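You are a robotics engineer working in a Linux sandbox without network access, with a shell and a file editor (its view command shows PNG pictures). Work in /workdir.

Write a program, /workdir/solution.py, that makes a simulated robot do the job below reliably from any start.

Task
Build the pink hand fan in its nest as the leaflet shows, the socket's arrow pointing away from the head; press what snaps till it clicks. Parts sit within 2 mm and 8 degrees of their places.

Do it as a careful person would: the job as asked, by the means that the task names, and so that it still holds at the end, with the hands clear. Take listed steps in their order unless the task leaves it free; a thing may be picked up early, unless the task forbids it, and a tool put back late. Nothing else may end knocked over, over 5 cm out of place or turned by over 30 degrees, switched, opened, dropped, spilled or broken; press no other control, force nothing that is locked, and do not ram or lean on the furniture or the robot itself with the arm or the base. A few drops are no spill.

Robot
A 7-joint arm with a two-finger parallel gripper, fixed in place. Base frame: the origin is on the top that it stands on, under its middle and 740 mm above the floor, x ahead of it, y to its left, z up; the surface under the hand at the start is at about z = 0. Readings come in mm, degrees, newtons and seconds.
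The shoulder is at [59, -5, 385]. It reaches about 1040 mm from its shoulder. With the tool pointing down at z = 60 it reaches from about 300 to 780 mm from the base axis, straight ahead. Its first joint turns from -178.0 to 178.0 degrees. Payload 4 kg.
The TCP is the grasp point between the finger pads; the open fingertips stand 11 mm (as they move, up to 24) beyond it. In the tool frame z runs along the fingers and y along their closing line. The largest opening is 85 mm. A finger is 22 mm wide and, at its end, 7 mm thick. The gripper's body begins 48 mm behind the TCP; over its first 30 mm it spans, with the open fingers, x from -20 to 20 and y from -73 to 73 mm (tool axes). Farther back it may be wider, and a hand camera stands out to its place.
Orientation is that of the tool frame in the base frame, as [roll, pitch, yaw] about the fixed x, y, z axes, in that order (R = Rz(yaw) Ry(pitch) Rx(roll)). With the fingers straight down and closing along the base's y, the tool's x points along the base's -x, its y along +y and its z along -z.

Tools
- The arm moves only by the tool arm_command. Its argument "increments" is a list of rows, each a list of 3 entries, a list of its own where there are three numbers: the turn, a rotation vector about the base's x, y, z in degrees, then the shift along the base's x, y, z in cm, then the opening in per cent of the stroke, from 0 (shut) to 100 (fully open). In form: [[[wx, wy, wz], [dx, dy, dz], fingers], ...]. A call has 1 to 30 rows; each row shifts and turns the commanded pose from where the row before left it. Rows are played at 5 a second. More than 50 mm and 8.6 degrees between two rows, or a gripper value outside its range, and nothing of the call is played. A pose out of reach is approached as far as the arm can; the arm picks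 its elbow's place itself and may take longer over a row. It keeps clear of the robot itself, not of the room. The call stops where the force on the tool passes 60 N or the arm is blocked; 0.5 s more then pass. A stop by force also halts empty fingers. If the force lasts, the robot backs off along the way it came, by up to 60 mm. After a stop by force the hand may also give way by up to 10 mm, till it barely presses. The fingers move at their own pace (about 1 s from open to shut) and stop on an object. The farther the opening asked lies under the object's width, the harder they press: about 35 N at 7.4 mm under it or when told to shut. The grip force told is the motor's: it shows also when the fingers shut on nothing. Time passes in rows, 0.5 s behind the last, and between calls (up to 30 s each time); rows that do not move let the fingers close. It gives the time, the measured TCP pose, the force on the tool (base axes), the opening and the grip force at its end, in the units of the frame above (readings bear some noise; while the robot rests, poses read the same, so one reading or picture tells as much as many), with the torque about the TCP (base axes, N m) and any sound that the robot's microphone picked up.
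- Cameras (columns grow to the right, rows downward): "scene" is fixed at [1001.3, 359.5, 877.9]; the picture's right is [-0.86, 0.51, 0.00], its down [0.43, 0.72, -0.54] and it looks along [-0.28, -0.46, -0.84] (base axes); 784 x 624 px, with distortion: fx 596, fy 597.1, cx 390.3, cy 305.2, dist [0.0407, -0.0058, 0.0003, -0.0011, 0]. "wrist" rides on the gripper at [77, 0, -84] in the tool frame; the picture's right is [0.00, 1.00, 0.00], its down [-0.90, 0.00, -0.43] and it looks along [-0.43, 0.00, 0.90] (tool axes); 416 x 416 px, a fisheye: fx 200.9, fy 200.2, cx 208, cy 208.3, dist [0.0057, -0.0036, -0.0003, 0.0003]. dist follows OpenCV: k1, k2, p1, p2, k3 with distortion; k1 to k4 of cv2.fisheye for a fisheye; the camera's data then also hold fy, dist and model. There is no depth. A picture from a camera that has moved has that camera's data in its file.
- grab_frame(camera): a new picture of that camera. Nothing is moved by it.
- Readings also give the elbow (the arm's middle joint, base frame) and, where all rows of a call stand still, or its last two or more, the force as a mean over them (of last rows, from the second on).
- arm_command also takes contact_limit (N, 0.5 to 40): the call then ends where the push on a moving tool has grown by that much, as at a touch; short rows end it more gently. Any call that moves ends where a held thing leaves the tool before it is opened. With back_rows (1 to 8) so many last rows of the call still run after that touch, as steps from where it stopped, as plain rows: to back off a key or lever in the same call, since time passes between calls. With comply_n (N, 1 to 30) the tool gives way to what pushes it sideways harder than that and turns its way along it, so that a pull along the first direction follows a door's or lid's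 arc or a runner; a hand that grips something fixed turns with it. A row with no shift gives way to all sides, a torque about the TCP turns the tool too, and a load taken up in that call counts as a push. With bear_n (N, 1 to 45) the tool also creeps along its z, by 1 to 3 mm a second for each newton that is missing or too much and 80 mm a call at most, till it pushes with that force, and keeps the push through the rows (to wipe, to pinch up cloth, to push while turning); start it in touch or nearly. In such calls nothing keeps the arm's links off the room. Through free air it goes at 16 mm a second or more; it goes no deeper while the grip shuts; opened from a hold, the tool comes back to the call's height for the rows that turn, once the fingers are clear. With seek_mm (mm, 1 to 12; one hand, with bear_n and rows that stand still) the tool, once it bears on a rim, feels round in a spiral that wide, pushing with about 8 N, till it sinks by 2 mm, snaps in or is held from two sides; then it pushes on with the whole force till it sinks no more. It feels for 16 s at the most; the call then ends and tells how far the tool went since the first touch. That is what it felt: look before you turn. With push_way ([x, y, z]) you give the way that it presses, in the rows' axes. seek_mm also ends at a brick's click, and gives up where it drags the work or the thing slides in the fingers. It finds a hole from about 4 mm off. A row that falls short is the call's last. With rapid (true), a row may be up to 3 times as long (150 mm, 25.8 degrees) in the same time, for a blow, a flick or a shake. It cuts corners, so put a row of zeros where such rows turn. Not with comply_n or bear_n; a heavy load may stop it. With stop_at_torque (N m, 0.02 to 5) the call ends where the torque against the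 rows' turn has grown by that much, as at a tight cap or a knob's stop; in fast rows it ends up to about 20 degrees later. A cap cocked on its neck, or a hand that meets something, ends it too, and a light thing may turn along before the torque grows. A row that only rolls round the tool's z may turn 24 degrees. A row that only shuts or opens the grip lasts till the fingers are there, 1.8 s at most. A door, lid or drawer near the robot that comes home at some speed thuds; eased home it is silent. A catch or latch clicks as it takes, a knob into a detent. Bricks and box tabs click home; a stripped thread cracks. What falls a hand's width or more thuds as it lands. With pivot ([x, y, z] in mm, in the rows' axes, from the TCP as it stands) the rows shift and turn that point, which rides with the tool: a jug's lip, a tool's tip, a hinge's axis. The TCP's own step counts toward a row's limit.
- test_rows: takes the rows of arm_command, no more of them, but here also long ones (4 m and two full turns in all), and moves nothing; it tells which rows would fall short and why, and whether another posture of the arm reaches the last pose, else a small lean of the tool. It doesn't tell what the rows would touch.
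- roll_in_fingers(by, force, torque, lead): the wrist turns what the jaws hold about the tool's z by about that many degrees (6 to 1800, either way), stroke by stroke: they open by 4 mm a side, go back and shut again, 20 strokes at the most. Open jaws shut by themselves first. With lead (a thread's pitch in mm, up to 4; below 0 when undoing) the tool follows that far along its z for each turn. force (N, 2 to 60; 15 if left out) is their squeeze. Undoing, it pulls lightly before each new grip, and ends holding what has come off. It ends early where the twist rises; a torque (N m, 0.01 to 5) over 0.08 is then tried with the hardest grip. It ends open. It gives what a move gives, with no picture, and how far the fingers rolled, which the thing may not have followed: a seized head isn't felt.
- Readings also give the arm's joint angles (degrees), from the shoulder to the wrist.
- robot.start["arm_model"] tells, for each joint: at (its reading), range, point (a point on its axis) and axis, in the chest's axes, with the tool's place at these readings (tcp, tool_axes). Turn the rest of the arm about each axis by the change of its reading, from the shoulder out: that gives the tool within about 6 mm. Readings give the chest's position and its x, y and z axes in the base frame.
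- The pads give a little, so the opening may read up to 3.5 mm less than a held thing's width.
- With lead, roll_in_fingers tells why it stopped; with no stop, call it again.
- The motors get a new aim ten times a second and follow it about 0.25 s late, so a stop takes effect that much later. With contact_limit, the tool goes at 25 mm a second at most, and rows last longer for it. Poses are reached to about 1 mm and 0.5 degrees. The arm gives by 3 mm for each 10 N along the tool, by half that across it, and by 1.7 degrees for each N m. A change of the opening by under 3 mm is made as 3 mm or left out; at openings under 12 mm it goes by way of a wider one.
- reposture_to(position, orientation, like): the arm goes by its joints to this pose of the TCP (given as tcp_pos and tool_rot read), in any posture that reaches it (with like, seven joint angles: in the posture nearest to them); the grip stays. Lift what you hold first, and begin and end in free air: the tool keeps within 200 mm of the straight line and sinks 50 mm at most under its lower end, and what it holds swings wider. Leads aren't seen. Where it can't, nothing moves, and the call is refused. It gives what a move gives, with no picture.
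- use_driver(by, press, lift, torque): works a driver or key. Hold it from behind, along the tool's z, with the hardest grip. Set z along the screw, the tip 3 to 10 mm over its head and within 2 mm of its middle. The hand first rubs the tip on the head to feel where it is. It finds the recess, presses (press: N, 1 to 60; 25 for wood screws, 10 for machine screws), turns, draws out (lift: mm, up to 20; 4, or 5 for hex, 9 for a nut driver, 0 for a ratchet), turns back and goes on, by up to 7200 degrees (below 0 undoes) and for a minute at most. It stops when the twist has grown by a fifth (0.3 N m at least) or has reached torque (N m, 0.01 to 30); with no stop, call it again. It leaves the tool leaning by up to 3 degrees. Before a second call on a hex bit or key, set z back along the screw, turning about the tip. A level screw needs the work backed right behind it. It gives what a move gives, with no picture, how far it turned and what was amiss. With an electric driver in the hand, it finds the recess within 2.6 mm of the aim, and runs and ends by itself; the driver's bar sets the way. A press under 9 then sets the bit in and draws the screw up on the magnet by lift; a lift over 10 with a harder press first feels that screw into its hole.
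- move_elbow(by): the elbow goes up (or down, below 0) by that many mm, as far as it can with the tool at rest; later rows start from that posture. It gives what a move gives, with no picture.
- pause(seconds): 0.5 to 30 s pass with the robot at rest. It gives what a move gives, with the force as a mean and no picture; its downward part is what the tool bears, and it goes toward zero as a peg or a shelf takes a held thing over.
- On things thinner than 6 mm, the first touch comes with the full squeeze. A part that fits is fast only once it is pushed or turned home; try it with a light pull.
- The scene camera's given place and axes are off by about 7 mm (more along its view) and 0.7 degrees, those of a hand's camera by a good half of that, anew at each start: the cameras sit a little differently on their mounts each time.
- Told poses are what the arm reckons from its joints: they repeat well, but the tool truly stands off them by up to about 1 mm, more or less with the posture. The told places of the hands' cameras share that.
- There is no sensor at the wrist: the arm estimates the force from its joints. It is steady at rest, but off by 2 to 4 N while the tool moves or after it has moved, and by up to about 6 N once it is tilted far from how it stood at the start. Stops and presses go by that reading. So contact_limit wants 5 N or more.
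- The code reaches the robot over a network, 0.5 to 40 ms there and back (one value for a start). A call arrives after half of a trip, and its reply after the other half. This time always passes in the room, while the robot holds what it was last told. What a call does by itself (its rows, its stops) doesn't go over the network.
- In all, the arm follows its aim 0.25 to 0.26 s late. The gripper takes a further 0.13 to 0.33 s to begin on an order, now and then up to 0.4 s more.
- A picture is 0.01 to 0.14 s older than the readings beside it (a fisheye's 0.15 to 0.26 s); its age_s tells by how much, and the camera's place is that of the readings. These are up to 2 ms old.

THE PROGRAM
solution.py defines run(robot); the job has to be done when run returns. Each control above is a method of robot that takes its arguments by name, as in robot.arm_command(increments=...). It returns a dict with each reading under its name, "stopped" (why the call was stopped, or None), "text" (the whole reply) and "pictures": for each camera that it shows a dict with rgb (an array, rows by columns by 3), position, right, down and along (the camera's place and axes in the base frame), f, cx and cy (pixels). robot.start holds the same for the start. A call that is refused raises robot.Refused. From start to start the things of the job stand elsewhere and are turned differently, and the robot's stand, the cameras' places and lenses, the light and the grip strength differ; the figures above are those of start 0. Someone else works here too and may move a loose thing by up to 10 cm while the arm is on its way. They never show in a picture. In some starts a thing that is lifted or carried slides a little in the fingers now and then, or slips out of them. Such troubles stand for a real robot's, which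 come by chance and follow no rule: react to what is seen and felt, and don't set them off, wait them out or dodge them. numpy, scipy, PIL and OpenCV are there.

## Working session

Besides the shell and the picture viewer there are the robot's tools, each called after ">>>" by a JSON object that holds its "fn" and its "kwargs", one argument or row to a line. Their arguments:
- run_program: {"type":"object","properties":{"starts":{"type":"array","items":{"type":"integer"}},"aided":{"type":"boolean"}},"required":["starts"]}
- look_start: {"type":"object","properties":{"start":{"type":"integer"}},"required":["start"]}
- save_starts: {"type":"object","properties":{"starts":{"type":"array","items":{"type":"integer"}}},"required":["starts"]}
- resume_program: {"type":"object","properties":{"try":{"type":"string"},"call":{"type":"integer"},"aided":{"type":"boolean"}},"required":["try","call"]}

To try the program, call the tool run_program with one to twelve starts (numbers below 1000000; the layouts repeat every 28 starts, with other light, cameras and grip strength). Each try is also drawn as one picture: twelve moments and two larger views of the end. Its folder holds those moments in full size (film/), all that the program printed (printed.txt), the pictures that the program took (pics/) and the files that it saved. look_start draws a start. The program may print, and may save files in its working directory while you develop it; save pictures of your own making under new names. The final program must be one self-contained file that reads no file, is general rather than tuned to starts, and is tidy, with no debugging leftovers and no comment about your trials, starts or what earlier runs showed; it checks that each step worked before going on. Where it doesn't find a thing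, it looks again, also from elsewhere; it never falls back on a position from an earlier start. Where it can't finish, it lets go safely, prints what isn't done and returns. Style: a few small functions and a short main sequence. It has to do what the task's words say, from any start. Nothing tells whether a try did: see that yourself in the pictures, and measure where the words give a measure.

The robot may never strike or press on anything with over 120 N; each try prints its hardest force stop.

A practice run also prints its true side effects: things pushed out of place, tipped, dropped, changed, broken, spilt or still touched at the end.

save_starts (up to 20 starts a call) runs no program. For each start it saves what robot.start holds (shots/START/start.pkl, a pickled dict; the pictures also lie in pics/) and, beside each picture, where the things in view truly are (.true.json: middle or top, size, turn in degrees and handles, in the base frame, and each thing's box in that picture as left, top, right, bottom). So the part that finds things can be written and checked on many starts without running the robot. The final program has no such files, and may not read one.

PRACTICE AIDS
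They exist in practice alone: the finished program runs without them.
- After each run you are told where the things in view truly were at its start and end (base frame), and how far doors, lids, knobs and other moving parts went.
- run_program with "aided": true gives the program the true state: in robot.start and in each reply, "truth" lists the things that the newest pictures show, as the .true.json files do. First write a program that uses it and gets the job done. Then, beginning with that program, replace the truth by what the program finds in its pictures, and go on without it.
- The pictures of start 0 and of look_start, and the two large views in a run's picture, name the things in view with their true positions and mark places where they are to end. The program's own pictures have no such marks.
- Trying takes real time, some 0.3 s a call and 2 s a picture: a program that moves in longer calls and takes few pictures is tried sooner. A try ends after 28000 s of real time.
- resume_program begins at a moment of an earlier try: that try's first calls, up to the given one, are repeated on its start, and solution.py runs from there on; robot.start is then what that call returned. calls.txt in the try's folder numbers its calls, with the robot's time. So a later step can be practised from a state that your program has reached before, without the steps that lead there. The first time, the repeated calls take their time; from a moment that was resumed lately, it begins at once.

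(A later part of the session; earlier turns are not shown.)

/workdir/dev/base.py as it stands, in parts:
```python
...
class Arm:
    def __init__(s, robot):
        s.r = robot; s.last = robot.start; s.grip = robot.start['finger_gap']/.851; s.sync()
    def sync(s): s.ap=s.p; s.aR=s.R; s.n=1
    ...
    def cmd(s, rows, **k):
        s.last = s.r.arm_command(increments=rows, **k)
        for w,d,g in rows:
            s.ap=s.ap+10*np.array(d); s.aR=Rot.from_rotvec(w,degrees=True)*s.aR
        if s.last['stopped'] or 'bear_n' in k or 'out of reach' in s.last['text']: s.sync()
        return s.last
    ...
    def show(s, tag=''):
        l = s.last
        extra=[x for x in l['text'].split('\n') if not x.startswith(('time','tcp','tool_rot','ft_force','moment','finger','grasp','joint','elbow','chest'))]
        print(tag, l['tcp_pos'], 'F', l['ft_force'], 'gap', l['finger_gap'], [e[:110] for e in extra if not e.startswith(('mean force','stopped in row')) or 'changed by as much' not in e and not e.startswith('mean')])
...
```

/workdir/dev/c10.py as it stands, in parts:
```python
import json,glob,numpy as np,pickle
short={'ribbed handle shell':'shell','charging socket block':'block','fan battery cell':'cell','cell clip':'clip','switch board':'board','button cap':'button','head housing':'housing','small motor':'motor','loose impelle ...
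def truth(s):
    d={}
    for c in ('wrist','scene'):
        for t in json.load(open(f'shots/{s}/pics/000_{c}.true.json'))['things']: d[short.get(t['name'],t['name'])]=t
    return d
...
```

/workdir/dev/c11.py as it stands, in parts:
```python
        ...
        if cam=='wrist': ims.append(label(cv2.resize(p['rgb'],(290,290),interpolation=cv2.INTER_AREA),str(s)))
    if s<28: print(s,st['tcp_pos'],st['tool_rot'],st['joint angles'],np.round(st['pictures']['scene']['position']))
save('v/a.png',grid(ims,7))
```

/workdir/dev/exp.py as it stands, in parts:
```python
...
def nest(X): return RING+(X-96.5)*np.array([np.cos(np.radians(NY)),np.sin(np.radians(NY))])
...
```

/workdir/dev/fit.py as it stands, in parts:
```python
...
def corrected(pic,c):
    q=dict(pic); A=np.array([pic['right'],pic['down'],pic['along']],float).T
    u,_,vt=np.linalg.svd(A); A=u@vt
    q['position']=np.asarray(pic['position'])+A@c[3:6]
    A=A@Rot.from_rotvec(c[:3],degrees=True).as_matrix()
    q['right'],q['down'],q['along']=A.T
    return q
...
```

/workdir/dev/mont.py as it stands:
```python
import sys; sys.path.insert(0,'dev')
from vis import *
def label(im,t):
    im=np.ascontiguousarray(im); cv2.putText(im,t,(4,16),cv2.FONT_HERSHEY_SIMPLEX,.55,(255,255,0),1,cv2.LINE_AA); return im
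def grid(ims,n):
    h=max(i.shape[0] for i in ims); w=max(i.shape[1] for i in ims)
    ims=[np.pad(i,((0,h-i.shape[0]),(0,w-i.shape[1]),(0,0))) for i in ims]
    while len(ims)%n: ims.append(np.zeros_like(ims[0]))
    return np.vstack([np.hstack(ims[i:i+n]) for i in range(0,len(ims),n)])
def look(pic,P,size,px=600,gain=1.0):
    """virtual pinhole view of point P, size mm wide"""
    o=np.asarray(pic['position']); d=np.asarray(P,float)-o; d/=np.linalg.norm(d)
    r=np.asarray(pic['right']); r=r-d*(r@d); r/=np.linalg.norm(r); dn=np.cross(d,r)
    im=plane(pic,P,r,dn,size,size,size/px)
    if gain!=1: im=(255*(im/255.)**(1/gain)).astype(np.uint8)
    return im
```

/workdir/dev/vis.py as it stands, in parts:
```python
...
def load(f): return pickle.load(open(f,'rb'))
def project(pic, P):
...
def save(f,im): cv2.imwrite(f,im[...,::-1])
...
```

View /workdir/v/a.png

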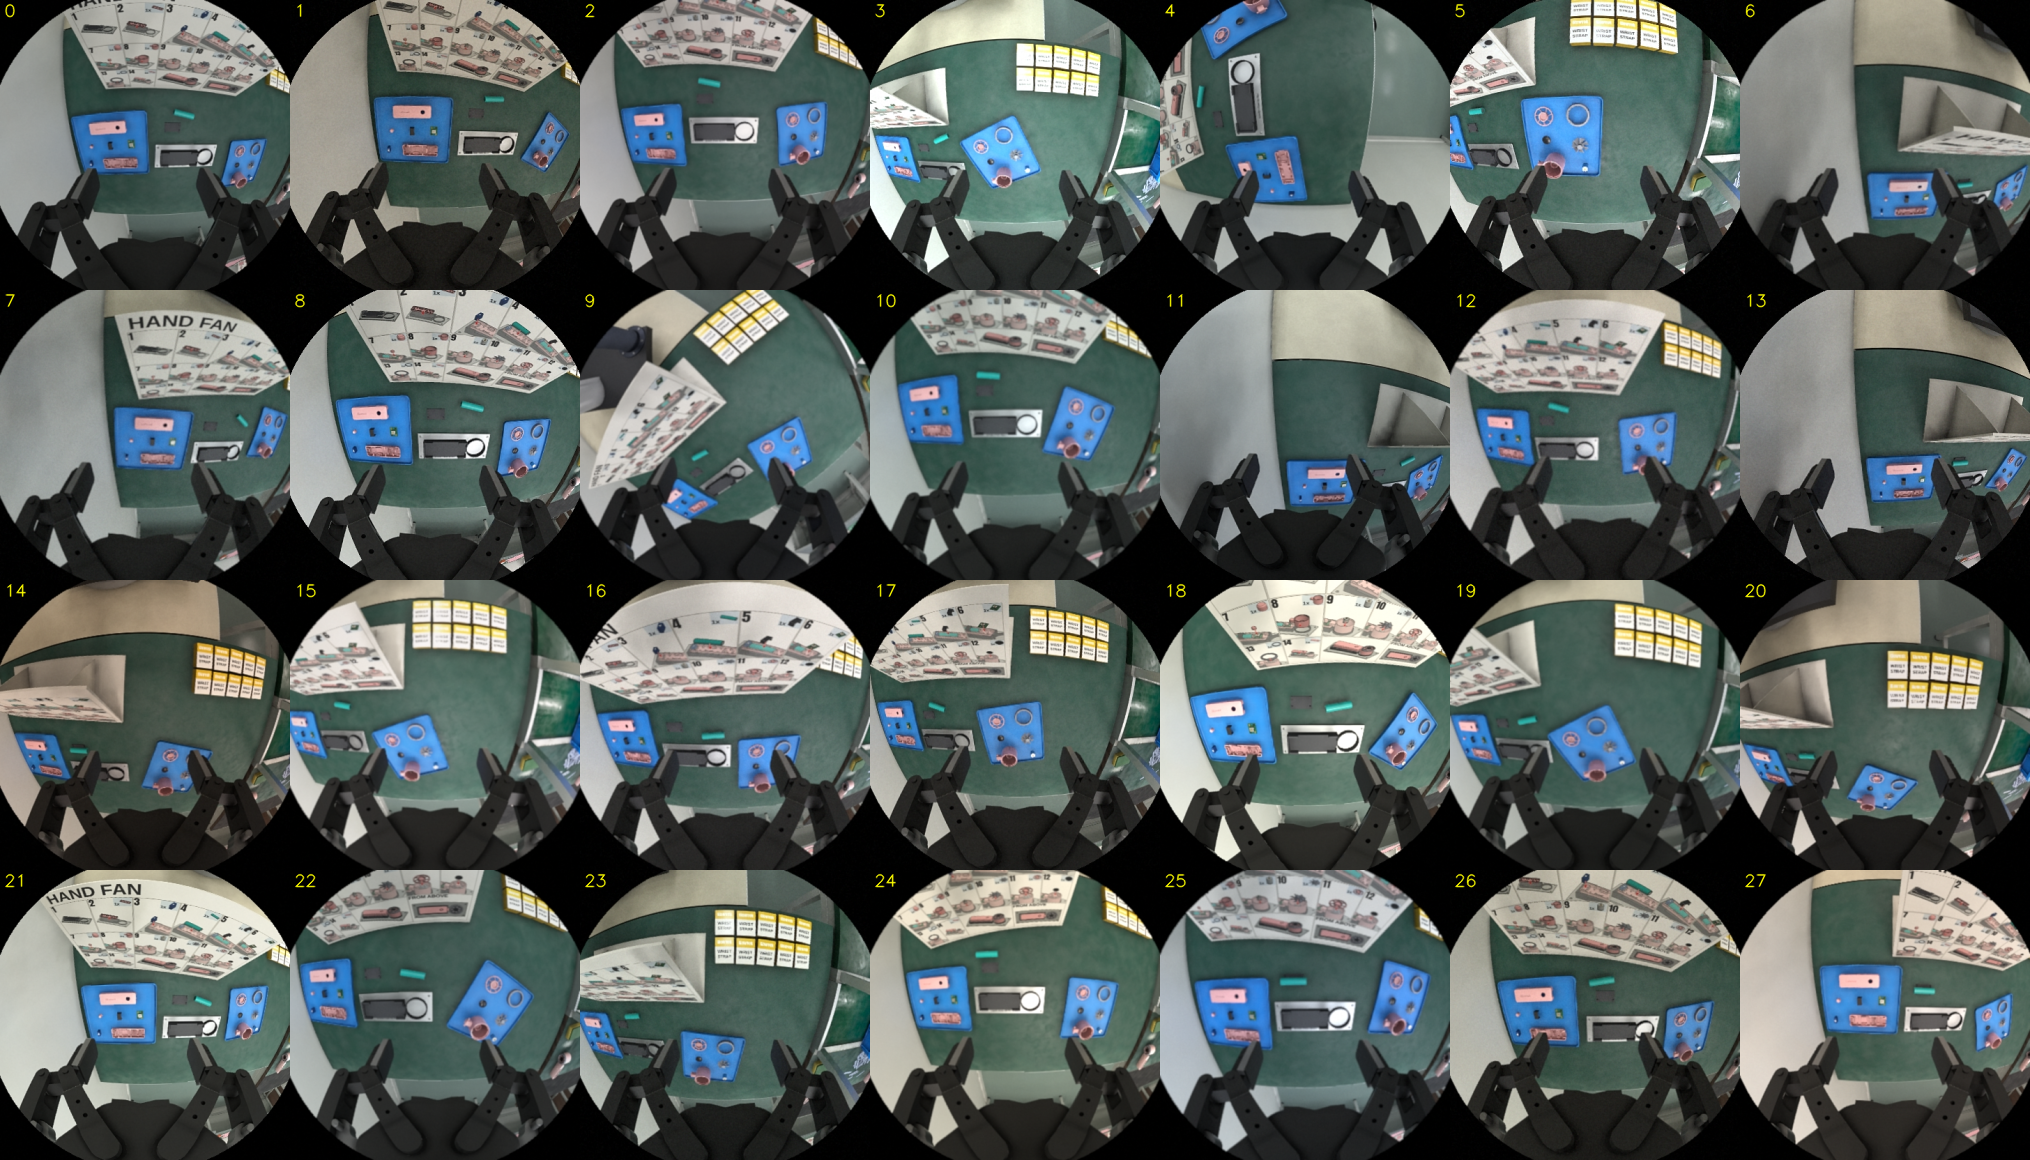

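```bash
cd /workdir; cat > dev/c12.py <<'E'
from fit import *
from c10 import truth
import glob,os
np.set_printoptions(suppress=True,linewidth=220)
def meds(im):
    f=cv2.blur(im,(3,3)).astype(float); R,G,B=f.transpose(2,0,1)
    tb=(G>1.15*R)&(G>.98*B)&(G>25)&(G<1.5*B)&(G<2*R); tr=(B>1.7*R)&(B>1.25*G)&(B>80)
    return [np.median(f[m],0).round() if m.sum()>200 else None for m in (tb,tr)]
for f in sorted(glob.glob('runs/009_start0/*.pkl'))[::3]:
    im=load(f)['rgb']; print(os.path.basename(f),*meds(im),im[380:400,190:230].mean((0,1)).round(),im.mean().round())
for s in range(0,28):
    st=load(f'shots/{s}/start.pkl'); print(s,*meds(st['pictures']['wrist']['rgb']),'|',*meds(st['pictures']['scene']['rgb']))
E
python dev/c12.py
```

```text
G0.pkl [54. 77. 69.] [ 73. 133. 204.] [22. 25. 31.] 77.0
G11.pkl [61. 89. 80.] [ 61. 117. 181.] [23. 24. 24.] 70.0
G14.pkl [56. 83. 75.] [ 57. 113. 176.] [21. 23. 23.] 69.0
G4.pkl [57. 83. 74.] [ 67. 132. 204.] [24. 26. 28.] 75.0
G8.pkl [58. 83. 75.] [ 52. 108. 169.] [19. 21. 21.] 67.0
H1.pkl [47. 69. 62.] [ 40.  96. 156.] [11. 12. 16.] 71.0
H12.pkl [52. 78. 69.] [ 54. 126. 200.] [27. 29. 32.] 91.0
H2.pkl [53. 77. 69.] [ 44. 105. 170.] [17. 18. 25.] 84.0
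H5.pkl [61. 84. 76.] [ 45. 114. 185.] [11. 16. 24.] 84.0
H8.pkl [46. 70. 62.] [ 45. 105. 167.] [21. 23. 27.] 80.0
N1.pkl [65. 92. 83.] [ 53. 116. 185.] [24. 27. 28.] 73.0
N12.pkl [61. 84. 77.] [ 51. 119. 189.] [21. 22. 22.] 66.0
N3.pkl [62. 86. 78.] [ 43. 109. 177.] [21. 23. 25.] 72.0
N6.pkl [60. 87. 78.] [ 50. 117. 186.] [25. 27. 28.] 71.0
N9.pkl [56. 78. 71.] [ 57. 122. 190.] [13. 15. 15.] 62.0
0 [58. 80. 73.] [ 47. 108. 172.] | [60. 85. 78.] [ 56. 114. 184.]
1 [58. 75. 64.] [ 49. 102. 155.] | [52. 71. 61.] [ 49. 106. 163.]
2 [63. 87. 80.] [ 51. 117. 188.] | [63. 89. 84.] [ 63. 126. 203.]
3 [ 91. 125. 115.] [ 90. 178. 249.] | [ 70. 100.  87.] [ 64. 142. 216.]
4 [61. 84. 76.] [ 46. 111. 179.] | [48. 69. 63.] [ 49. 102. 166.]
5 [ 78. 108.  98.] [ 78. 154. 233.] | [ 72. 102.  90.] [ 65. 144. 223.]
6 [53. 74. 67.] [ 61. 118. 180.] | [ 72. 101.  89.] [ 69. 141. 215.]
7 [63. 85. 78.] [ 57. 116. 179.] | [53. 79. 71.] [ 47. 114. 185.]
8 [66. 90. 82.] [ 52. 125. 198.] | [61. 89. 80.] [ 59. 128. 204.]
9 [ 74. 100.  93.] [ 70. 137. 213.] | [59. 84. 78.] [ 56. 119. 192.]
10 [63. 90. 82.] [ 51. 123. 196.] | [54. 83. 77.] [ 52. 119. 193.]
11 [60. 84. 79.] [ 54. 113. 180.] | [54. 80. 74.] [ 51. 117. 193.]
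12 [67. 89. 82.] [ 58. 123. 196.] | [53. 77. 70.] [ 51. 111. 180.]
13 [56. 76. 69.] [ 59. 116. 181.] | [61. 81. 69.] [ 57. 118. 175.]
14 [59. 73. 62.] [ 55. 108. 162.] | [56. 77. 66.] [ 53. 112. 175.]
15 [ 79. 105.  94.] [ 78. 147. 219.] | [ 71. 103.  94.] [ 66. 146. 224.]
16 [74. 97. 90.] [ 57. 126. 201.] | [64. 91. 82.] [ 61. 129. 208.]
17 [66. 89. 78.] [ 69. 129. 193.] | [66. 93. 83.] [ 58. 129. 201.]
18 [ 79. 107.  94.] [ 66. 153. 229.] | [ 70. 104.  95.] [ 67. 152. 238.]
19 [66. 91. 82.] [ 66. 130. 198.] | [60. 85. 74.] [ 56. 120. 185.]
20 [69. 88. 79.] [ 67. 127. 190.] | [61. 87. 74.] [ 55. 126. 190.]
21 [ 80. 106.  94.] [ 65. 141. 212.] | [68. 96. 83.] [ 67. 135. 203.]
22 [62. 88. 81.] [ 55. 125. 197.] | [63. 90. 83.] [ 65. 136. 217.]
23 [65. 89. 80.] [ 58. 122. 186.] | [61. 87. 78.] [ 59. 127. 192.]
24 [73. 98. 84.] [ 61. 138. 206.] | [54. 79. 67.] [ 51. 119. 183.]
25 [63. 88. 86.] [ 51. 123. 204.] | [53. 78. 73.] [ 51. 107. 175.]
26 [61. 81. 70.] [ 51. 117. 178.] | [51. 76. 69.] [ 48. 105. 171.]
27 [73. 92. 80.] [ 65. 132. 200.] | [64. 86. 75.] [ 71. 127. 193.]
```

```bash
cd /workdir; cat > dev/c13.py <<'E'
from fit import *
from c10 import truth
zs=set()
for s in range(28):
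    T=truth(s); zs|={(n,t['foot_top_z'][0]) for n,t in T.items() if n in('shell','ring','cap','block')}
    if 'cell' in T and 'hand fan leaflet' in T:
        L=T['hand fan leaflet']; a=np.radians(L['yaw']); d=np.array(T['cell']['centre'])-L['centre']
        print(s,round(d[0]*np.sin(a)-d[1]*np.cos(a)),T['cell']['centre'][2],T['cell']['yaw']-L['yaw'],end=' | ')
print(zs)
cal=np.load('v/cal009.npy')[:6]; D='runs/009_start0/'
def col(n,P,D=D):
    p=corrected(load(D+n+'.pkl'),cal); u,v=project(p,P).round().astype(int); return p['rgb'][v-1:v+2,u-1:u+2].mean((0,1)).round()
for lab,n,P in [('navy top','H10',(699,-428,22)),('navy side','H10',(692,-424,12)),('navy top','H21',(699,-428,22)),('pcb','H6',(617,-285,5)),('pcb','H5',(617,-268,5)),('switch','H5',(621,-272,11)),('switch','H6',(621,-272,11)),('clip','H8',(620,-346,18)),('clip','H7',(620,-346,18)),('cap','G5',(718,152,11)),('cap','G0',(708,152,11)),('ring','G2',(665,239,13)),('ring side','G3',(640,269,7)),('imp','G6',(722,248,20)),('imp','G6',(736,248,10)),('imp','G3',(736,248,10)),('cover','H12',(555,-349,21)),('cover side','H20',(575,-349,12)),('shell in','H2',(687,-330,5)),('shell in','H1',(687,-350,5)),('housing side','G8',(777,208,30)),('housing in','G10',(777,199,30)),('button side','H9',(623,-410,8)),('cell','N0',(513,-111,18)),('cell','N7',(513,-111,18)),('rest','N0',(562,-135,3)),('pad','N0',(664,-110,25)),('pad','N9',(664,-110,25)),('plate','N9',(664,-16,8)),('plate','N4',(664,-16,8)),('plate','N1',(664,-16,8))]:
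    print(lab,col(n,P),end='; ')
E
python dev/c13.py; ls runs/014_start0/pics | head -8; cat runs/014_start0/pics/$(ls runs/014_start0/pics | grep -v true | grep json | tail -1)
```

```text
0 173 9.0 -11.0 | 1 145 9.0 11.0 | 2 154 9.0 -9.0 | 6 216 12.0 3.0 | 7 193 9.0 -38.0 | 8 157 9.0 -10.0 | 9 175 9.0 -10.0 | 10 166 9.0 -1.0 | 11 153 9.0 26.0 | 12 148 9.0 -13.0 | 13 180 12.0 1.0 | 14 210 12.0 5.0 | 16 215 9.0 1.0 | 17 195 9.0 -18.0 | 18 204 9.0 7.0 | 21 178 9.0 -13.0 | 22 232 9.0 -14.0 | 24 162 9.0 -9.0 | 25 201 12.0 7.0 | 26 157 9.0 16.0 | 27 197 12.0 0.0 | {('block', 4.0), ('cap', 4.0), ('shell', 4.0), ('ring', 4.0)}
navy top [ 40.  71. 126.]; navy side [18. 43. 87.]; navy top [ 39.  74. 129.]; pcb [40. 72. 50.]; pcb [30. 81. 48.]; switch [100. 102.  99.]; switch [227. 230. 231.]; clip [64. 65. 67.]; clip [40. 41. 43.]; cap [33. 34. 35.]; cap [38. 39. 41.]; ring [143. 147. 155.]; ring side [53. 65. 89.]; imp [145. 149. 157.]; imp [61. 65. 76.]; imp [102. 109. 123.]; cover [247. 190. 191.]; cover side [129. 100. 117.]; shell in [206. 158. 160.]; shell in [117.  84.  84.]; housing side [121.  97. 119.]; housing in [50. 31. 35.]; button side [126.  96. 110.]; cell [ 60. 158. 151.]; cell [ 53. 118. 111.]; rest [66. 69. 72.]; pad [67. 70. 72.]; pad [46. 48. 50.]; plate [123. 128. 126.]; plate [135. 140. 139.]; plate [211. 217. 218.]; 209_wrist.json
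209_wrist.png
218_wrist.json
218_wrist.png
224_wrist.json
224_wrist.png
238_wrist.json
238_wrist.png
{"position": [664.7, -16.0, 184.5], "right": [1.0, -0.0072, 0.0012], "down": [-0.0071, -0.9035, 0.4284], "along": [-0.002, -0.4284, -0.9035], "f": 200.9, "cx": 208.0, "cy": 208.3, "fy": 200.2, "dist": [0.0057, -0.0036, -0.0003, 0.0003], "model": "fisheye", "age_s": 0.228}
```

```bash
cd /workdir; cat > dev/main.py <<'E'
"""Builds the hand fan in its nest, in the order of the leaflet.

Lengths are in mm, angles in degrees. A part's own frame has its origin under its middle, x towards
the fan's head and z up; the nest's frame is that of the seated handle shell, at table height.
A pose of a thing is [x, y, z, yaw]. A pose of the hand is [x, y, z, yaw, lean], taken at the TCP:
yaw is the side on which the camera rides, and a positive lean lowers the camera.
"""
from dataclasses import dataclass
from itertools import product

import cv2
import numpy as np
from scipy.optimize import least_squares
from scipy.spatial.transform import Rotation as Rot

SHOULDER = np.array([60.0, 0.0, 385.0])
WRIST_TO_TCP = 309.5
WRIST_RANGE = (252.0, 724.0)   # distances from shoulder to wrist at which the arm works well
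STROKE = 85.0
CAMERA_AHEAD = 77.0            # from the TCP along the tool's x
TRAY_FLOOR = 4.0
LOOK_Z = 90.0                  # TCP height at which open fingertips clear the whole fan
CARRY_Z = 78.0                 # height of a carried part's underside
HEAD_X = 96.5                  # from the middle of the shell to the axis of the head


class Failed(Exception):
    """A step did not work."""


# ---------------------------------------------------------------- shapes and parts

def disc(r, x=0.0):
    a = np.linspace(0, 2 * np.pi, 48, endpoint=False)
    return np.stack([x + r * np.cos(a), r * np.sin(a)], 1)


def box(length, width, x=0.0, y=0.0, r=0.0):
    a = np.radians(np.linspace(0, 90, 7) + 90 * np.arange(4)[:, None])
    corners = np.array([[1, 1], [-1, 1], [-1, -1], [1, -1]]) * [length / 2 - r, width / 2 - r]
    return (corners[:, None] + r * np.stack([np.cos(a), np.sin(a)], -1)).reshape(-1, 2) + [x, y]


def edge(shape, top, foot=None, hole=False, where=None):
    """Points on a wall's outline as rows of x, y, normal x, normal y, top z and foot z."""
    ring = np.vstack([shape, shape[:1]])
    run = np.r_[0, np.cumsum(np.linalg.norm(np.diff(ring, axis=0), axis=1))]
    n = int(np.clip(run[-1] / 1.5, 32, 160))

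    def at(s):
        return np.stack([np.interp(s, run, c) for c in ring.T], 1)

    s = (np.arange(n) + 0.5) * run[-1] / n
    along = at(s + 0.6) - at(s - 0.6)
    size = np.linalg.norm(along, axis=1)
    normal = along[:, ::-1] / size[:, None] * ([-1, 1] if hole else [1, -1])
    rows = np.column_stack([at(s), normal, np.full(n, top), np.full(n, top if foot is None else foot)])
    return rows[(size > 1.17) & (True if where is None else where(*at(s).T))]


def cell_edge():
    rows = edge(box(65, 18), 9)
    bulge = np.sqrt(np.maximum(81 - rows[:, 1] ** 2, 0))
    rows[:, 4:] += bulge[:, None] * [1, -1]
    return rows


@dataclass(eq=False)
class Part:
    name: str
    colour: str
    shape: np.ndarray       # outline from above
    top: float              # height of that outline
    edges: list             # outlines for the fine fit
    width: float = 0.0      # between the fingers
    grip: float = 0.0       # height of the fingertips when it is held for fitting
    low: float = 0.0        # the lowest that the fingertips may go beside it
    seat: tuple = ()        # x and z of its origin in the nest
    height: float = 0.0
    period: int = 0         # it looks the same after this turn; 0 if it is round
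    spots: tuple = ()       # patches of another colour: (shape, colour)
    marks: tuple = ()       # bright points that show which way it faces
    around: str = 'tray table'
    snaps: bool = False
    slide: float = 0.0      # the way that it sinks by itself, where the fingers can't follow
    lean: float = 0.0       # the most that the hand may lean while fitting it
    turn: int = 15          # the most that the fingers may stand askew when fetching it
    plumb: bool = False     # it is best seen from straight above


HANDLE = box(120, 40, r=6)
NEST = Part('nest', 'grey', box(220, 90, 31.5), 12, period=360, around='table tray',
            spots=((box(130, 54), 'black'),),
            edges=[edge(box(220, 90, 31.5), 8, where=lambda x, y: x > -55),
                   edge(disc(28.4, HEAD_X), 19, 8, hole=True),
                   edge(box(200, 52), 25, 8, where=lambda x, y: abs(x) < 33)])
SHELL = Part('handle shell', 'pink', HANDLE, 13, width=40, grip=3, low=1.5, seat=(0, 25), height=13,
             period=360, lean=20, spots=((disc(7, 34), 'pink'), (disc(7, -34), 'pink')),
             marks=[(x, s * y, 12) for x, y in ((-36, 14.5), (9, 16.5)) for s in (-1, 1)],
             edges=[edge(HANDLE, 13, where=lambda x, y: abs(y) > 10)])
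BLOCK = Part('socket block', 'navy', box(8, 20), 19, width=20, grip=13.5, low=3, seat=(-53.3, 26.5),
             height=19, period=360, spots=((box(6, 9), None),), marks=[(2.3, -2.5, 19), (2.3, 2.5, 19)],
             edges=[edge(box(8, 20), 19, 0)])
CELL = Part('battery cell', 'teal', box(65, 18), 9, width=17.7, grip=7, low=4, seat=(-13.5, 26.3),
            height=18, period=180, around='tray table black', slide=5, edges=[cell_edge()])
CLIP = Part('cell clip', 'black', box(14, 24), 15, width=24, grip=8.5, low=3, seat=(-13.6, 32.5),
            height=15, period=180, snaps=True, edges=[edge(box(14, 24), 15, 13.5)])
BOARD = Part('switch board', 'green', box(23, 31), 1.6, width=12, grip=4.5, low=3, seat=(34.2, 34.3),
             height=11, period=180, spots=((box(19, 15), None),),
             edges=[edge(box(23, 31), 1.6, 0), edge(box(12, 12), 8)])
BUTTON = Part('button cap', 'pink', disc(6), 9.5, width=11.7, grip=4, low=2, seat=(34.2, 41.5),
              height=11, snaps=True, edges=[edge(disc(6), 9.5, 0)])
HOUSING = Part('head housing', 'pink', disc(27.9), 54, width=55, grip=41, low=39.5, seat=(HEAD_X, 8),
               height=54, lean=12, turn=90, plumb=True, spots=((disc(17), None),),
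               marks=[(x, y, 37.5) for x in (-44, -41, -38) for y in np.arange(-8, 8.5)],
               edges=[edge(disc(27.9), 54), edge(box(40, 16, -30), 37.5, where=lambda x, y: abs(x + 37) < 3)])
MOTOR = Part('motor', 'grey', disc(7.7), 22, width=15.8, grip=18, low=8, seat=(HEAD_X, 25.7), height=29,
             turn=90, plumb=True, slide=1.7, spots=((disc(3), None),), edges=[edge(disc(7.7), 22)])
IMPELLER = Part('impeller', 'grey', disc(21), 9, width=13.5, grip=12.5, low=11.5, seat=(HEAD_X, 40),
                height=17, turn=90, plumb=True, snaps=True, spots=((disc(9), 'grey'),),
                edges=[edge(disc(6.1), 17)])
GRILLE = Part('front grille', 'pink', disc(12.4), 8, width=24.2, grip=4.9, low=4.5, seat=(HEAD_X, 58),
              height=8, turn=90, plumb=True, edges=[edge(disc(25.4), 4, 0), edge(disc(12.4), 8)])
CAP = Part('display cap', 'black', disc(12), 7, width=23.8, grip=4.7, low=2, seat=(HEAD_X, 61), height=8,
           turn=90, plumb=True, snaps=True, edges=[edge(disc(12), 7, 4)])
RING = Part('front ring', 'grey', disc(30), 9, width=59.3, grip=3, low=1.5, seat=(HEAD_X, 58.5), height=10,
            turn=90, plumb=True, snaps=True, spots=((disc(22), 'tray table'),),
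            edges=[edge(disc(29.8), 8, 0), edge(disc(23), 10, hole=True)])
COVER = Part('handle cover', 'pink', HANDLE, 16, width=40, grip=8, low=6.5, seat=(0, 33), height=18,
             period=360, lean=12, snaps=True, spots=((disc(6, 34.2), 'black navy tray table'),),
             edges=[edge(HANDLE, 14, 5), edge(disc(7, 34.2), 18, hole=True)])
STEPS = [SHELL, BLOCK, CELL, CLIP, BOARD, BUTTON, HOUSING, MOTOR, IMPELLER, GRILLE, CAP, RING, COVER]

TABLE = np.array([60.0, 85.0, 77.0])
COLOURS = {
    'table': [TABLE, (40, 60, 55), (80, 108, 98)],
    'tray': [(48, 114, 182), (75, 135, 205), (105, 155, 220), (28, 85, 140)],
    'pink': [(245, 190, 192), (200, 150, 153), (120, 85, 87), (128, 100, 118), (60, 38, 41), (225, 205, 208)],
    'navy': [(42, 72, 128), (20, 43, 90), (62, 90, 150)],
    'teal': [(45, 160, 152), (25, 125, 118)],
    'green': [(55, 110, 65), (34, 78, 47)],
    'black': [(64, 66, 69), (36, 37, 39)],
    'grey': [(145, 149, 157), (102, 109, 123), (122, 128, 126), (215, 220, 222)],
    'brass': [(215, 180, 70), (150, 130, 80)],
}


def wrap(angle, period=360):
    return (angle + period / 2) % period - period / 2


def turned(points, yaw):
    """Points turned about the z axis."""
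    points = np.array(points, float)
    c, s = np.cos(np.radians(yaw)), np.sin(np.radians(yaw))
    points[..., :2] = points[..., :2] @ [[c, s], [-s, c]]
    return points


def placed(points, pose):
    return turned(points, pose[3]) + pose[:3]


def hand_rotation(yaw, lean):
    return Rot.from_euler('xyz', [180, lean, yaw], degrees=True)


def tip_length(gap):
    """How far the fingertips stand beyond the TCP."""
    return np.interp(gap, [12.5, 26, 42.2, 53, 64.4, 75, 85], [23.8, 23.6, 21.9, 20.1, 17.5, 14.5, 10.8])


# ---------------------------------------------------------------- seeing

def colour_features(rgb):
    r, g, b = np.log(np.moveaxis(np.asarray(rgb, np.float32), -1, 0) + 12)
    return np.stack([r - g, 1.3 * (b - g), 0.45 * g], -1)


PALETTE = colour_features([c for shades in COLOURS.values() for c in shades])
PALETTE_NAMES = np.array([name for name, shades in COLOURS.items() for _ in shades])


def white_balance(rgb):
    """Gains that bring the green table top to its known colour."""
    pixels = cv2.blur(rgb, (3, 3)).reshape(-1, 3).astype(float)
    r, g, b = pixels.T
    return TABLE / np.median(pixels[(g > 1.15 * r) & (g < 2 * r) & (g > 0.98 * b) & (g < 1.5 * b) & (g > 25)], 0)


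class View:
    """A picture, the camera that took it and, for the wrist camera, the hand that is in its way."""

    def __init__(self, picture, reading=None, mount=np.zeros(6), gains=None):
        self.picture, self.reading = picture, reading
        self.gains = white_balance(picture['rgb']) if gains is None else gains
        self.rgb = (picture['rgb'] * self.gains).astype(np.float32)
        self.given = Rot.from_matrix(np.array([picture[k] for k in ('right', 'down', 'along')], float).T)
        self.remount(mount)

    def remount(self, mount):
        """Corrects the camera's place by a turn and a shift in its own axes."""
        self.origin = self.picture['position'] + self.given.apply(mount[3:])
        self.axes = (self.given * Rot.from_rotvec(mount[:3], degrees=True)).as_matrix()

    def project(self, points):
        x, y, z = np.moveaxis((points - self.origin) @ self.axes, -1, 0)
        p, k = self.picture, self.picture['dist']
        if p['model'] == 'fisheye':
            r = np.hypot(x, y) + 1e-9
            t = np.arctan2(r, z)
            scale = t * np.polyval([*k[3::-1], 1], t * t) / r
        else:
            z = np.maximum(z, 0.7 * np.hypot(x, y))
            scale = np.polyval([k[1], k[0], 1], (x * x + y * y) / z ** 2) / z
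        return np.stack([p['cx'] + p['f'] * x * scale, p['cy'] + p['fy'] * y * scale], -1)

    def shows(self, points):
        """Which points are in the picture and not behind the fingers."""
        h, w = self.rgb.shape[:2]
        off = self.project(points) - [w / 2, h / 2]
        if self.reading is None:
            return np.all(abs(off) < [w / 2 - 2, h / 2 - 2], -1)
        seen = np.linalg.norm(off, axis=-1) < w / 2 - 4
        tool = Rot.from_euler('xyz', self.reading['tool_rot'], degrees=True).as_matrix()
        eye, ray = (self.origin - self.reading['tcp_pos']) @ tool, (points - self.origin) @ tool
        gap = self.reading['finger_gap']
        for face in (11, -11):
            share = (face - eye[0]) / np.minimum(ray[..., 0], -1e-6)
            _, y, z = np.moveaxis(eye + np.minimum(share, 1)[..., None] * ray, -1, 0)
            seen &= (share > 1) | (z > tip_length(gap) + 3) | ((abs(y) < gap / 2 - 2) & (z > -30))
        return seen

    def sample(self, pixels):
        pixels = pixels.astype(np.float32)
        return cv2.remap(self.rgb, pixels[..., 0], pixels[..., 1], cv2.INTER_CUBIC).clip(0)

    def colours(self, points):
        """The names of the colours at a grid of points."""
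        features = colour_features(self.sample(self.project(points)))
        nearest = np.argmax(features @ PALETTE.T - 0.5 * (PALETTE ** 2).sum(1), -1)
        return np.where(self.shows(points), PALETTE_NAMES[nearest], '')


def grid(centre, z, half, step):
    a = np.arange(-int(half / step), int(half / step) + 1) * step
    return np.stack(np.broadcast_arrays(centre[0] + a, centre[1] + a[:, None], z), -1)


def stencil(part, yaw, sweep, step):
    """Masks of a part from above, each with the colours that belong there. Its walls show along sweep."""
    half = int((np.linalg.norm(part.shape, axis=1).max() + np.linalg.norm(sweep) + 6) / step)

    def fill(points, grow=0):
        mask = np.zeros((2 * half + 1,) * 2, np.uint8)
        cv2.fillConvexPoly(mask, cv2.convexHull(np.int32((points / step + half) * 16)), 1, shift=4)
        kernel = cv2.getStructuringElement(cv2.MORPH_ELLIPSE, (2 * abs(grow) + 1,) * 2)
        return (cv2.dilate if grow > 0 else cv2.erode)(mask, kernel) > 0

    shape = turned(part.shape, yaw)
    whole, body = np.vstack([shape, shape + sweep]), fill(shape, -1)
    masks = [(fill(whole, 4) & ~fill(whole, 1), part.around)]
    for spot, colour in part.spots:
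        body &= ~fill(turned(spot, yaw))
        if colour:
            masks.append((fill(turned(spot, yaw), -1), colour))
    return half, masks + [(body, part.colour)]


def match(view, part, centre, radius, step=1.0):
    """The likeliest pose of an upright part within radius of centre, and its score from 0 to 1."""
    z = TRAY_FLOOR / 2 + part.top
    sweep = part.top * (view.origin[:2] - centre[:2]) / view.origin[2]
    half = stencil(part, 0, sweep, step)[0]
    points = grid(centre, z, radius + half * step, step)
    names = view.colours(points)
    best, maps = (0.0, None), {}
    if not (names == part.colour).any():
        return best
    for yaw in range(0, max(part.period, 1), 6 if half * step > 45 else 10):
        score = 1.0
        for mask, colour in stencil(part, yaw, sweep, step)[1]:
            if colour not in maps:
                maps[colour] = np.isin(names, colour.split()).astype(np.float32)
            score = score * cv2.matchTemplate(maps[colour], np.float32(mask / mask.sum()), cv2.TM_CCORR)
        score = cv2.blur(score, (3, 3))
        i, j = np.unravel_index(score.argmax(), score.shape)
        if score[i, j] > best[0]:
            best = score[i, j], np.array([*points[i + half, j + half, :2], 0, yaw])
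    return best


def edge_points(view, rows, pose):
    """The outline as this view sees it: a wall that faces the camera ends at its foot."""
    points = placed(rows[:, [0, 1, 4]], pose)
    normals = turned(rows[:, 2:4], pose[3])
    facing = ((view.origin - points)[:, :2] * normals).sum(1) > 0
    points[facing, 2] = pose[2] + rows[facing, 5]
    return points, np.column_stack([normals, 0 * facing])


def measure_edge(view, rows, pose, reach):
    """Finds an outline within reach pixels: its points in the part's frame, the pixels and their normals."""
    points, normals = edge_points(view, rows, pose)
    seen = view.shows(points) & view.shows(points + 2 * normals)
    if seen.sum() < 3:
        return np.zeros((0, 3)), np.zeros((0, 2)), np.zeros((0, 2))
    points, normals = points[seen], normals[seen]
    pixels = view.project(points)
    along = view.project(points + 0.1 * turned(normals, 90)) - pixels
    along /= np.linalg.norm(along, axis=1, keepdims=True)
    across = turned(along, 90)
    offsets = np.arange(-reach - 1.5, reach + 1.6, 0.25)
    lines = pixels[:, None] + offsets[:, None] * across[:, None]
    profiles = sum(view.sample(lines + k * along[:, None]) ** 1.5 for k in (-1, 0, 1))
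    contrast = np.median(profiles[:, offsets < -1].mean(1) - profiles[:, offsets > 1].mean(1), 0)
    slope = (profiles[:, :-6] - profiles[:, 6:]) @ contrast
    offsets = offsets[3:-3]
    i = np.argmax((slope * np.exp(-0.5 * (offsets / (reach + 1)) ** 2))[:, 1:-1], 1) + 1
    before, peak, after = (slope[np.arange(len(i)), i + k] for k in (-1, 0, 1))
    shift = offsets[i] + 0.25 * np.clip(0.5 * (before - after) / np.minimum(before - 2 * peak + after, -1e-6), -2, 2)
    good = (peak > 0.2 * np.median(abs(peak))) & (abs(shift) < reach + 0.3)
    own = turned(points - pose[:3], -pose[3])
    return own[good], (pixels + shift[:, None] * across)[good], across[good]


def refine(views, part, pose, free=(0, 1, 3), mount=None, reaches=(5, 3, 2, 1.5)):
    """Fits a part's edges in the views, and the camera's mount too if one is given.

    Returns the pose, the mount and the share of the edges that was found where it belongs.
    """
    pose, free = np.array(pose, float), list(free)
    extra = 0 if mount is None else 6

    def unpack(d):
        moved = pose.copy()
        moved[free] += d[:len(free)]
        if extra:
            for view in views:
                view.remount(mount + d[-6:])
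        return moved

    def misfit(d):
        moved = unpack(d)
        return np.concatenate([((view.project(placed(own, moved)) - pixels) * across).sum(1) - d[len(free)]
                               for view, (own, pixels, across) in found] + [0.05 * d[:len(free) + 1]]
                              + ([(mount + d[-6:]) * [1, 1, 1, .1, .1, .1]] if extra else []))

    for reach in reaches:
        found = [(view, measure_edge(view, rows, pose, reach)) for view in views for rows in part.edges]
        fit = least_squares(misfit, np.zeros(len(free) + 1 + extra), loss='cauchy', f_scale=reach / 5)
        pose = unpack(fit.x)
        mount = mount + fit.x[-6:] if extra else None
    count = sum(len(own) for _, (own, _, _) in found)
    shown = sum(view.shows(edge_points(view, rows, pose)[0]).sum() for view in views for rows in part.edges)
    return pose, mount, (abs(fit.fun[:count]) < 0.7).sum() / max(shown, 10)


def heading(view, part, pose):
    """The yaw at which the part's marks lie on the reddest places."""
    yaws = pose[3] + (np.array([0, 180]) if part.period else np.arange(-180, 180, 0.5))
    points = np.array([placed(part.marks, [*pose[:3], yaw]) for yaw in yaws])
    return yaws[np.argmax(view.sample(view.project(points))[..., 0].mean(1))]


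def locate(view, part, centre, radius, yaw):
    """The exact pose of an upright loose part near centre, or None. Of equal yaws it takes the one nearest yaw."""
    score, pose = match(view, part, centre, radius)
    note('match', part.name, score, pose)
    if score < 0.35:
        return None
    rim = turned(part.shape * (1 + 5 / np.linalg.norm(part.shape, axis=1))[:, None], pose[3]) + pose[:2]
    on_tray = np.mean(view.colours(np.column_stack([rim, np.full(len(rim), 2)])[None]) == 'tray') > 0.3
    pose[2] = TRAY_FLOOR if on_tray else 0
    if not part.period:
        pose[3] = heading(view, part, pose) if part.marks else yaw
    pose, _, share = refine([view], part, pose, (0, 1, 3) if part.period else (0, 1))
    if part.marks:
        pose[3] = heading(view, part, pose)
    pose[3] = yaw + wrap(pose[3] - yaw, part.period or 360)
    note('fit', part.name, share, pose)
    return pose if share > 0.5 else None


def candidates(views, part, radius=180):
    """Places in overview pictures that look like the part, the likeliest first."""
    found = []
    for view, offset in product(views, product((-2, 0, 2), repeat=2)):
        found.append(match(view, part, view.origin[:2] + np.array(offset) * radius / 3, radius / 3 + 2, 1.25))
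    places = []
    for score, pose in sorted(found, key=lambda f: -f[0]):
        if score > 0.3 and all(np.linalg.norm(pose[:2] - other[:2]) > 15 for other in places):
            note('candidate', part.name, score, pose)
            places.append(pose)
    return places[:3]


def find_trays(view):
    """The middles of the blue trays."""
    points = grid((400, 0), TRAY_FLOOR, 750, 4)
    blue = cv2.morphologyEx(np.uint8(view.colours(points) == 'tray'), cv2.MORPH_OPEN, np.ones((3, 3)))
    blobs = cv2.findContours(blue, cv2.RETR_EXTERNAL, cv2.CHAIN_APPROX_SIMPLE)[0]
    boxes = [cv2.minAreaRect(blob) for blob in blobs if 20000 < 16 * cv2.contourArea(blob) < 80000]
    return [points[0, 0, :2] + 4 * np.array(middle) for middle, size, _ in boxes if 4 * max(size) < 310]


# ---------------------------------------------------------------- moving

def bearing(point):
    return np.degrees(np.arctan2(point[1] - SHOULDER[1], point[0] - SHOULDER[0]))


def reachable(pose):
    wrist = pose[:3] - hand_rotation(*pose[3:]).apply([0, 0, WRIST_TO_TCP])
    return WRIST_RANGE[0] < np.linalg.norm(wrist - SHOULDER) < WRIST_RANGE[1]


def hand_at(tip, yaw, lean, gap):
    """The hand's pose that puts the middle of the fingertips at tip."""
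    return np.array([*(tip - hand_rotation(yaw, lean).apply([0, 0, tip_length(gap)])), yaw, lean])


def raised(pose, by=0.0, to=None):
    return np.array([*pose[:2], pose[2] + by if to is None else to, *pose[3:]])


def stance(part, pose, setback=0.0):
    """The least leaning yaw and lean with which the hand reaches a part, or the place setback behind it."""
    facing = pose[3] + (180 if abs(wrap(pose[3] - bearing(pose))) > 170 else 0)
    turns = range(-part.turn, part.turn + 1, 5)
    cost = 0.02 if part.turn == 90 else 2.5 if not part.lean else 99
    for turn, lean in sorted(product(turns, range(-32, 33, 2)), key=lambda o: cost * abs(o[0]) + abs(o[1])):
        yaw = facing + turn
        hand = hand_at(pose[:3] + turned([-setback, 0, part.grip], yaw), yaw, lean, part.width)
        if abs(wrap(yaw - bearing(pose))) <= 170 and reachable(hand) and reachable(raised(hand, 100)):
            return yaw, lean
    raise Failed(f'the {part.name} is out of reach')


class Arm:
    """Moves the hand through poses. It keeps track of what the arm was last told, as rows are relative."""

    def __init__(self, robot):
        self.robot, self.reading = robot, robot.start
        self.gap = robot.start['finger_gap']
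        self.mount, self.gains = np.zeros(6), None
        self.resync()

    @property
    def tcp(self):
        return np.array(self.reading['tcp_pos'], float)

    @property
    def rotation(self):
        return Rot.from_euler('xyz', self.reading['tool_rot'], degrees=True)

    @property
    def tip(self):
        return self.tcp + self.rotation.apply([0, 0, tip_length(self.reading['finger_gap'])])

    def resync(self):
        self.aim, self.aim_rotation, self.moves = self.tcp, self.rotation, 1
        _, lean, yaw = self.reading['tool_rot']
        wrist = bearing(self.tcp) + self.reading['joint angles'][6]
        self.pose = np.array([*self.tcp, wrist + wrap(yaw - wrist), lean])

    def rows_to(self, goal, step):
        goal = np.array(goal, float)
        goal[3] = bearing(goal) + wrap(goal[3] - bearing(goal))
        way = goal - self.pose
        count = int(np.ceil(max(np.linalg.norm(way[:3]) / step, np.linalg.norm(way[3:]) / 7.5, 1)))
        for pose in np.linspace(self.pose, goal, count + 1)[1:]:
            rotation = hand_rotation(*pose[3:])
            turn = (rotation * self.aim_rotation.inv()).as_rotvec(degrees=True)
            yield [turn.tolist(), ((pose[:3] - self.aim) / 10).tolist(), self.opening]
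            self.aim, self.aim_rotation = pose[:3], rotation
        self.pose = goal

    @property
    def opening(self):
        return float(np.clip(100 * self.gap / STROKE, 0, 100))

    def move(self, *path, step=40.0, rest=0, **options):
        """Plays a path of hand poses and finger gaps. Returns False if it was stopped on the way."""
        rows, still = [], [[0, 0, 0], [0, 0, 0]]
        for item in path:
            if np.ndim(item):
                rows += self.rows_to(item, step)
            else:
                self.gap = item
                rows.append(still + [self.opening])
        rows += [still + [self.opening]] * rest
        for i in range(0, len(rows), 30):
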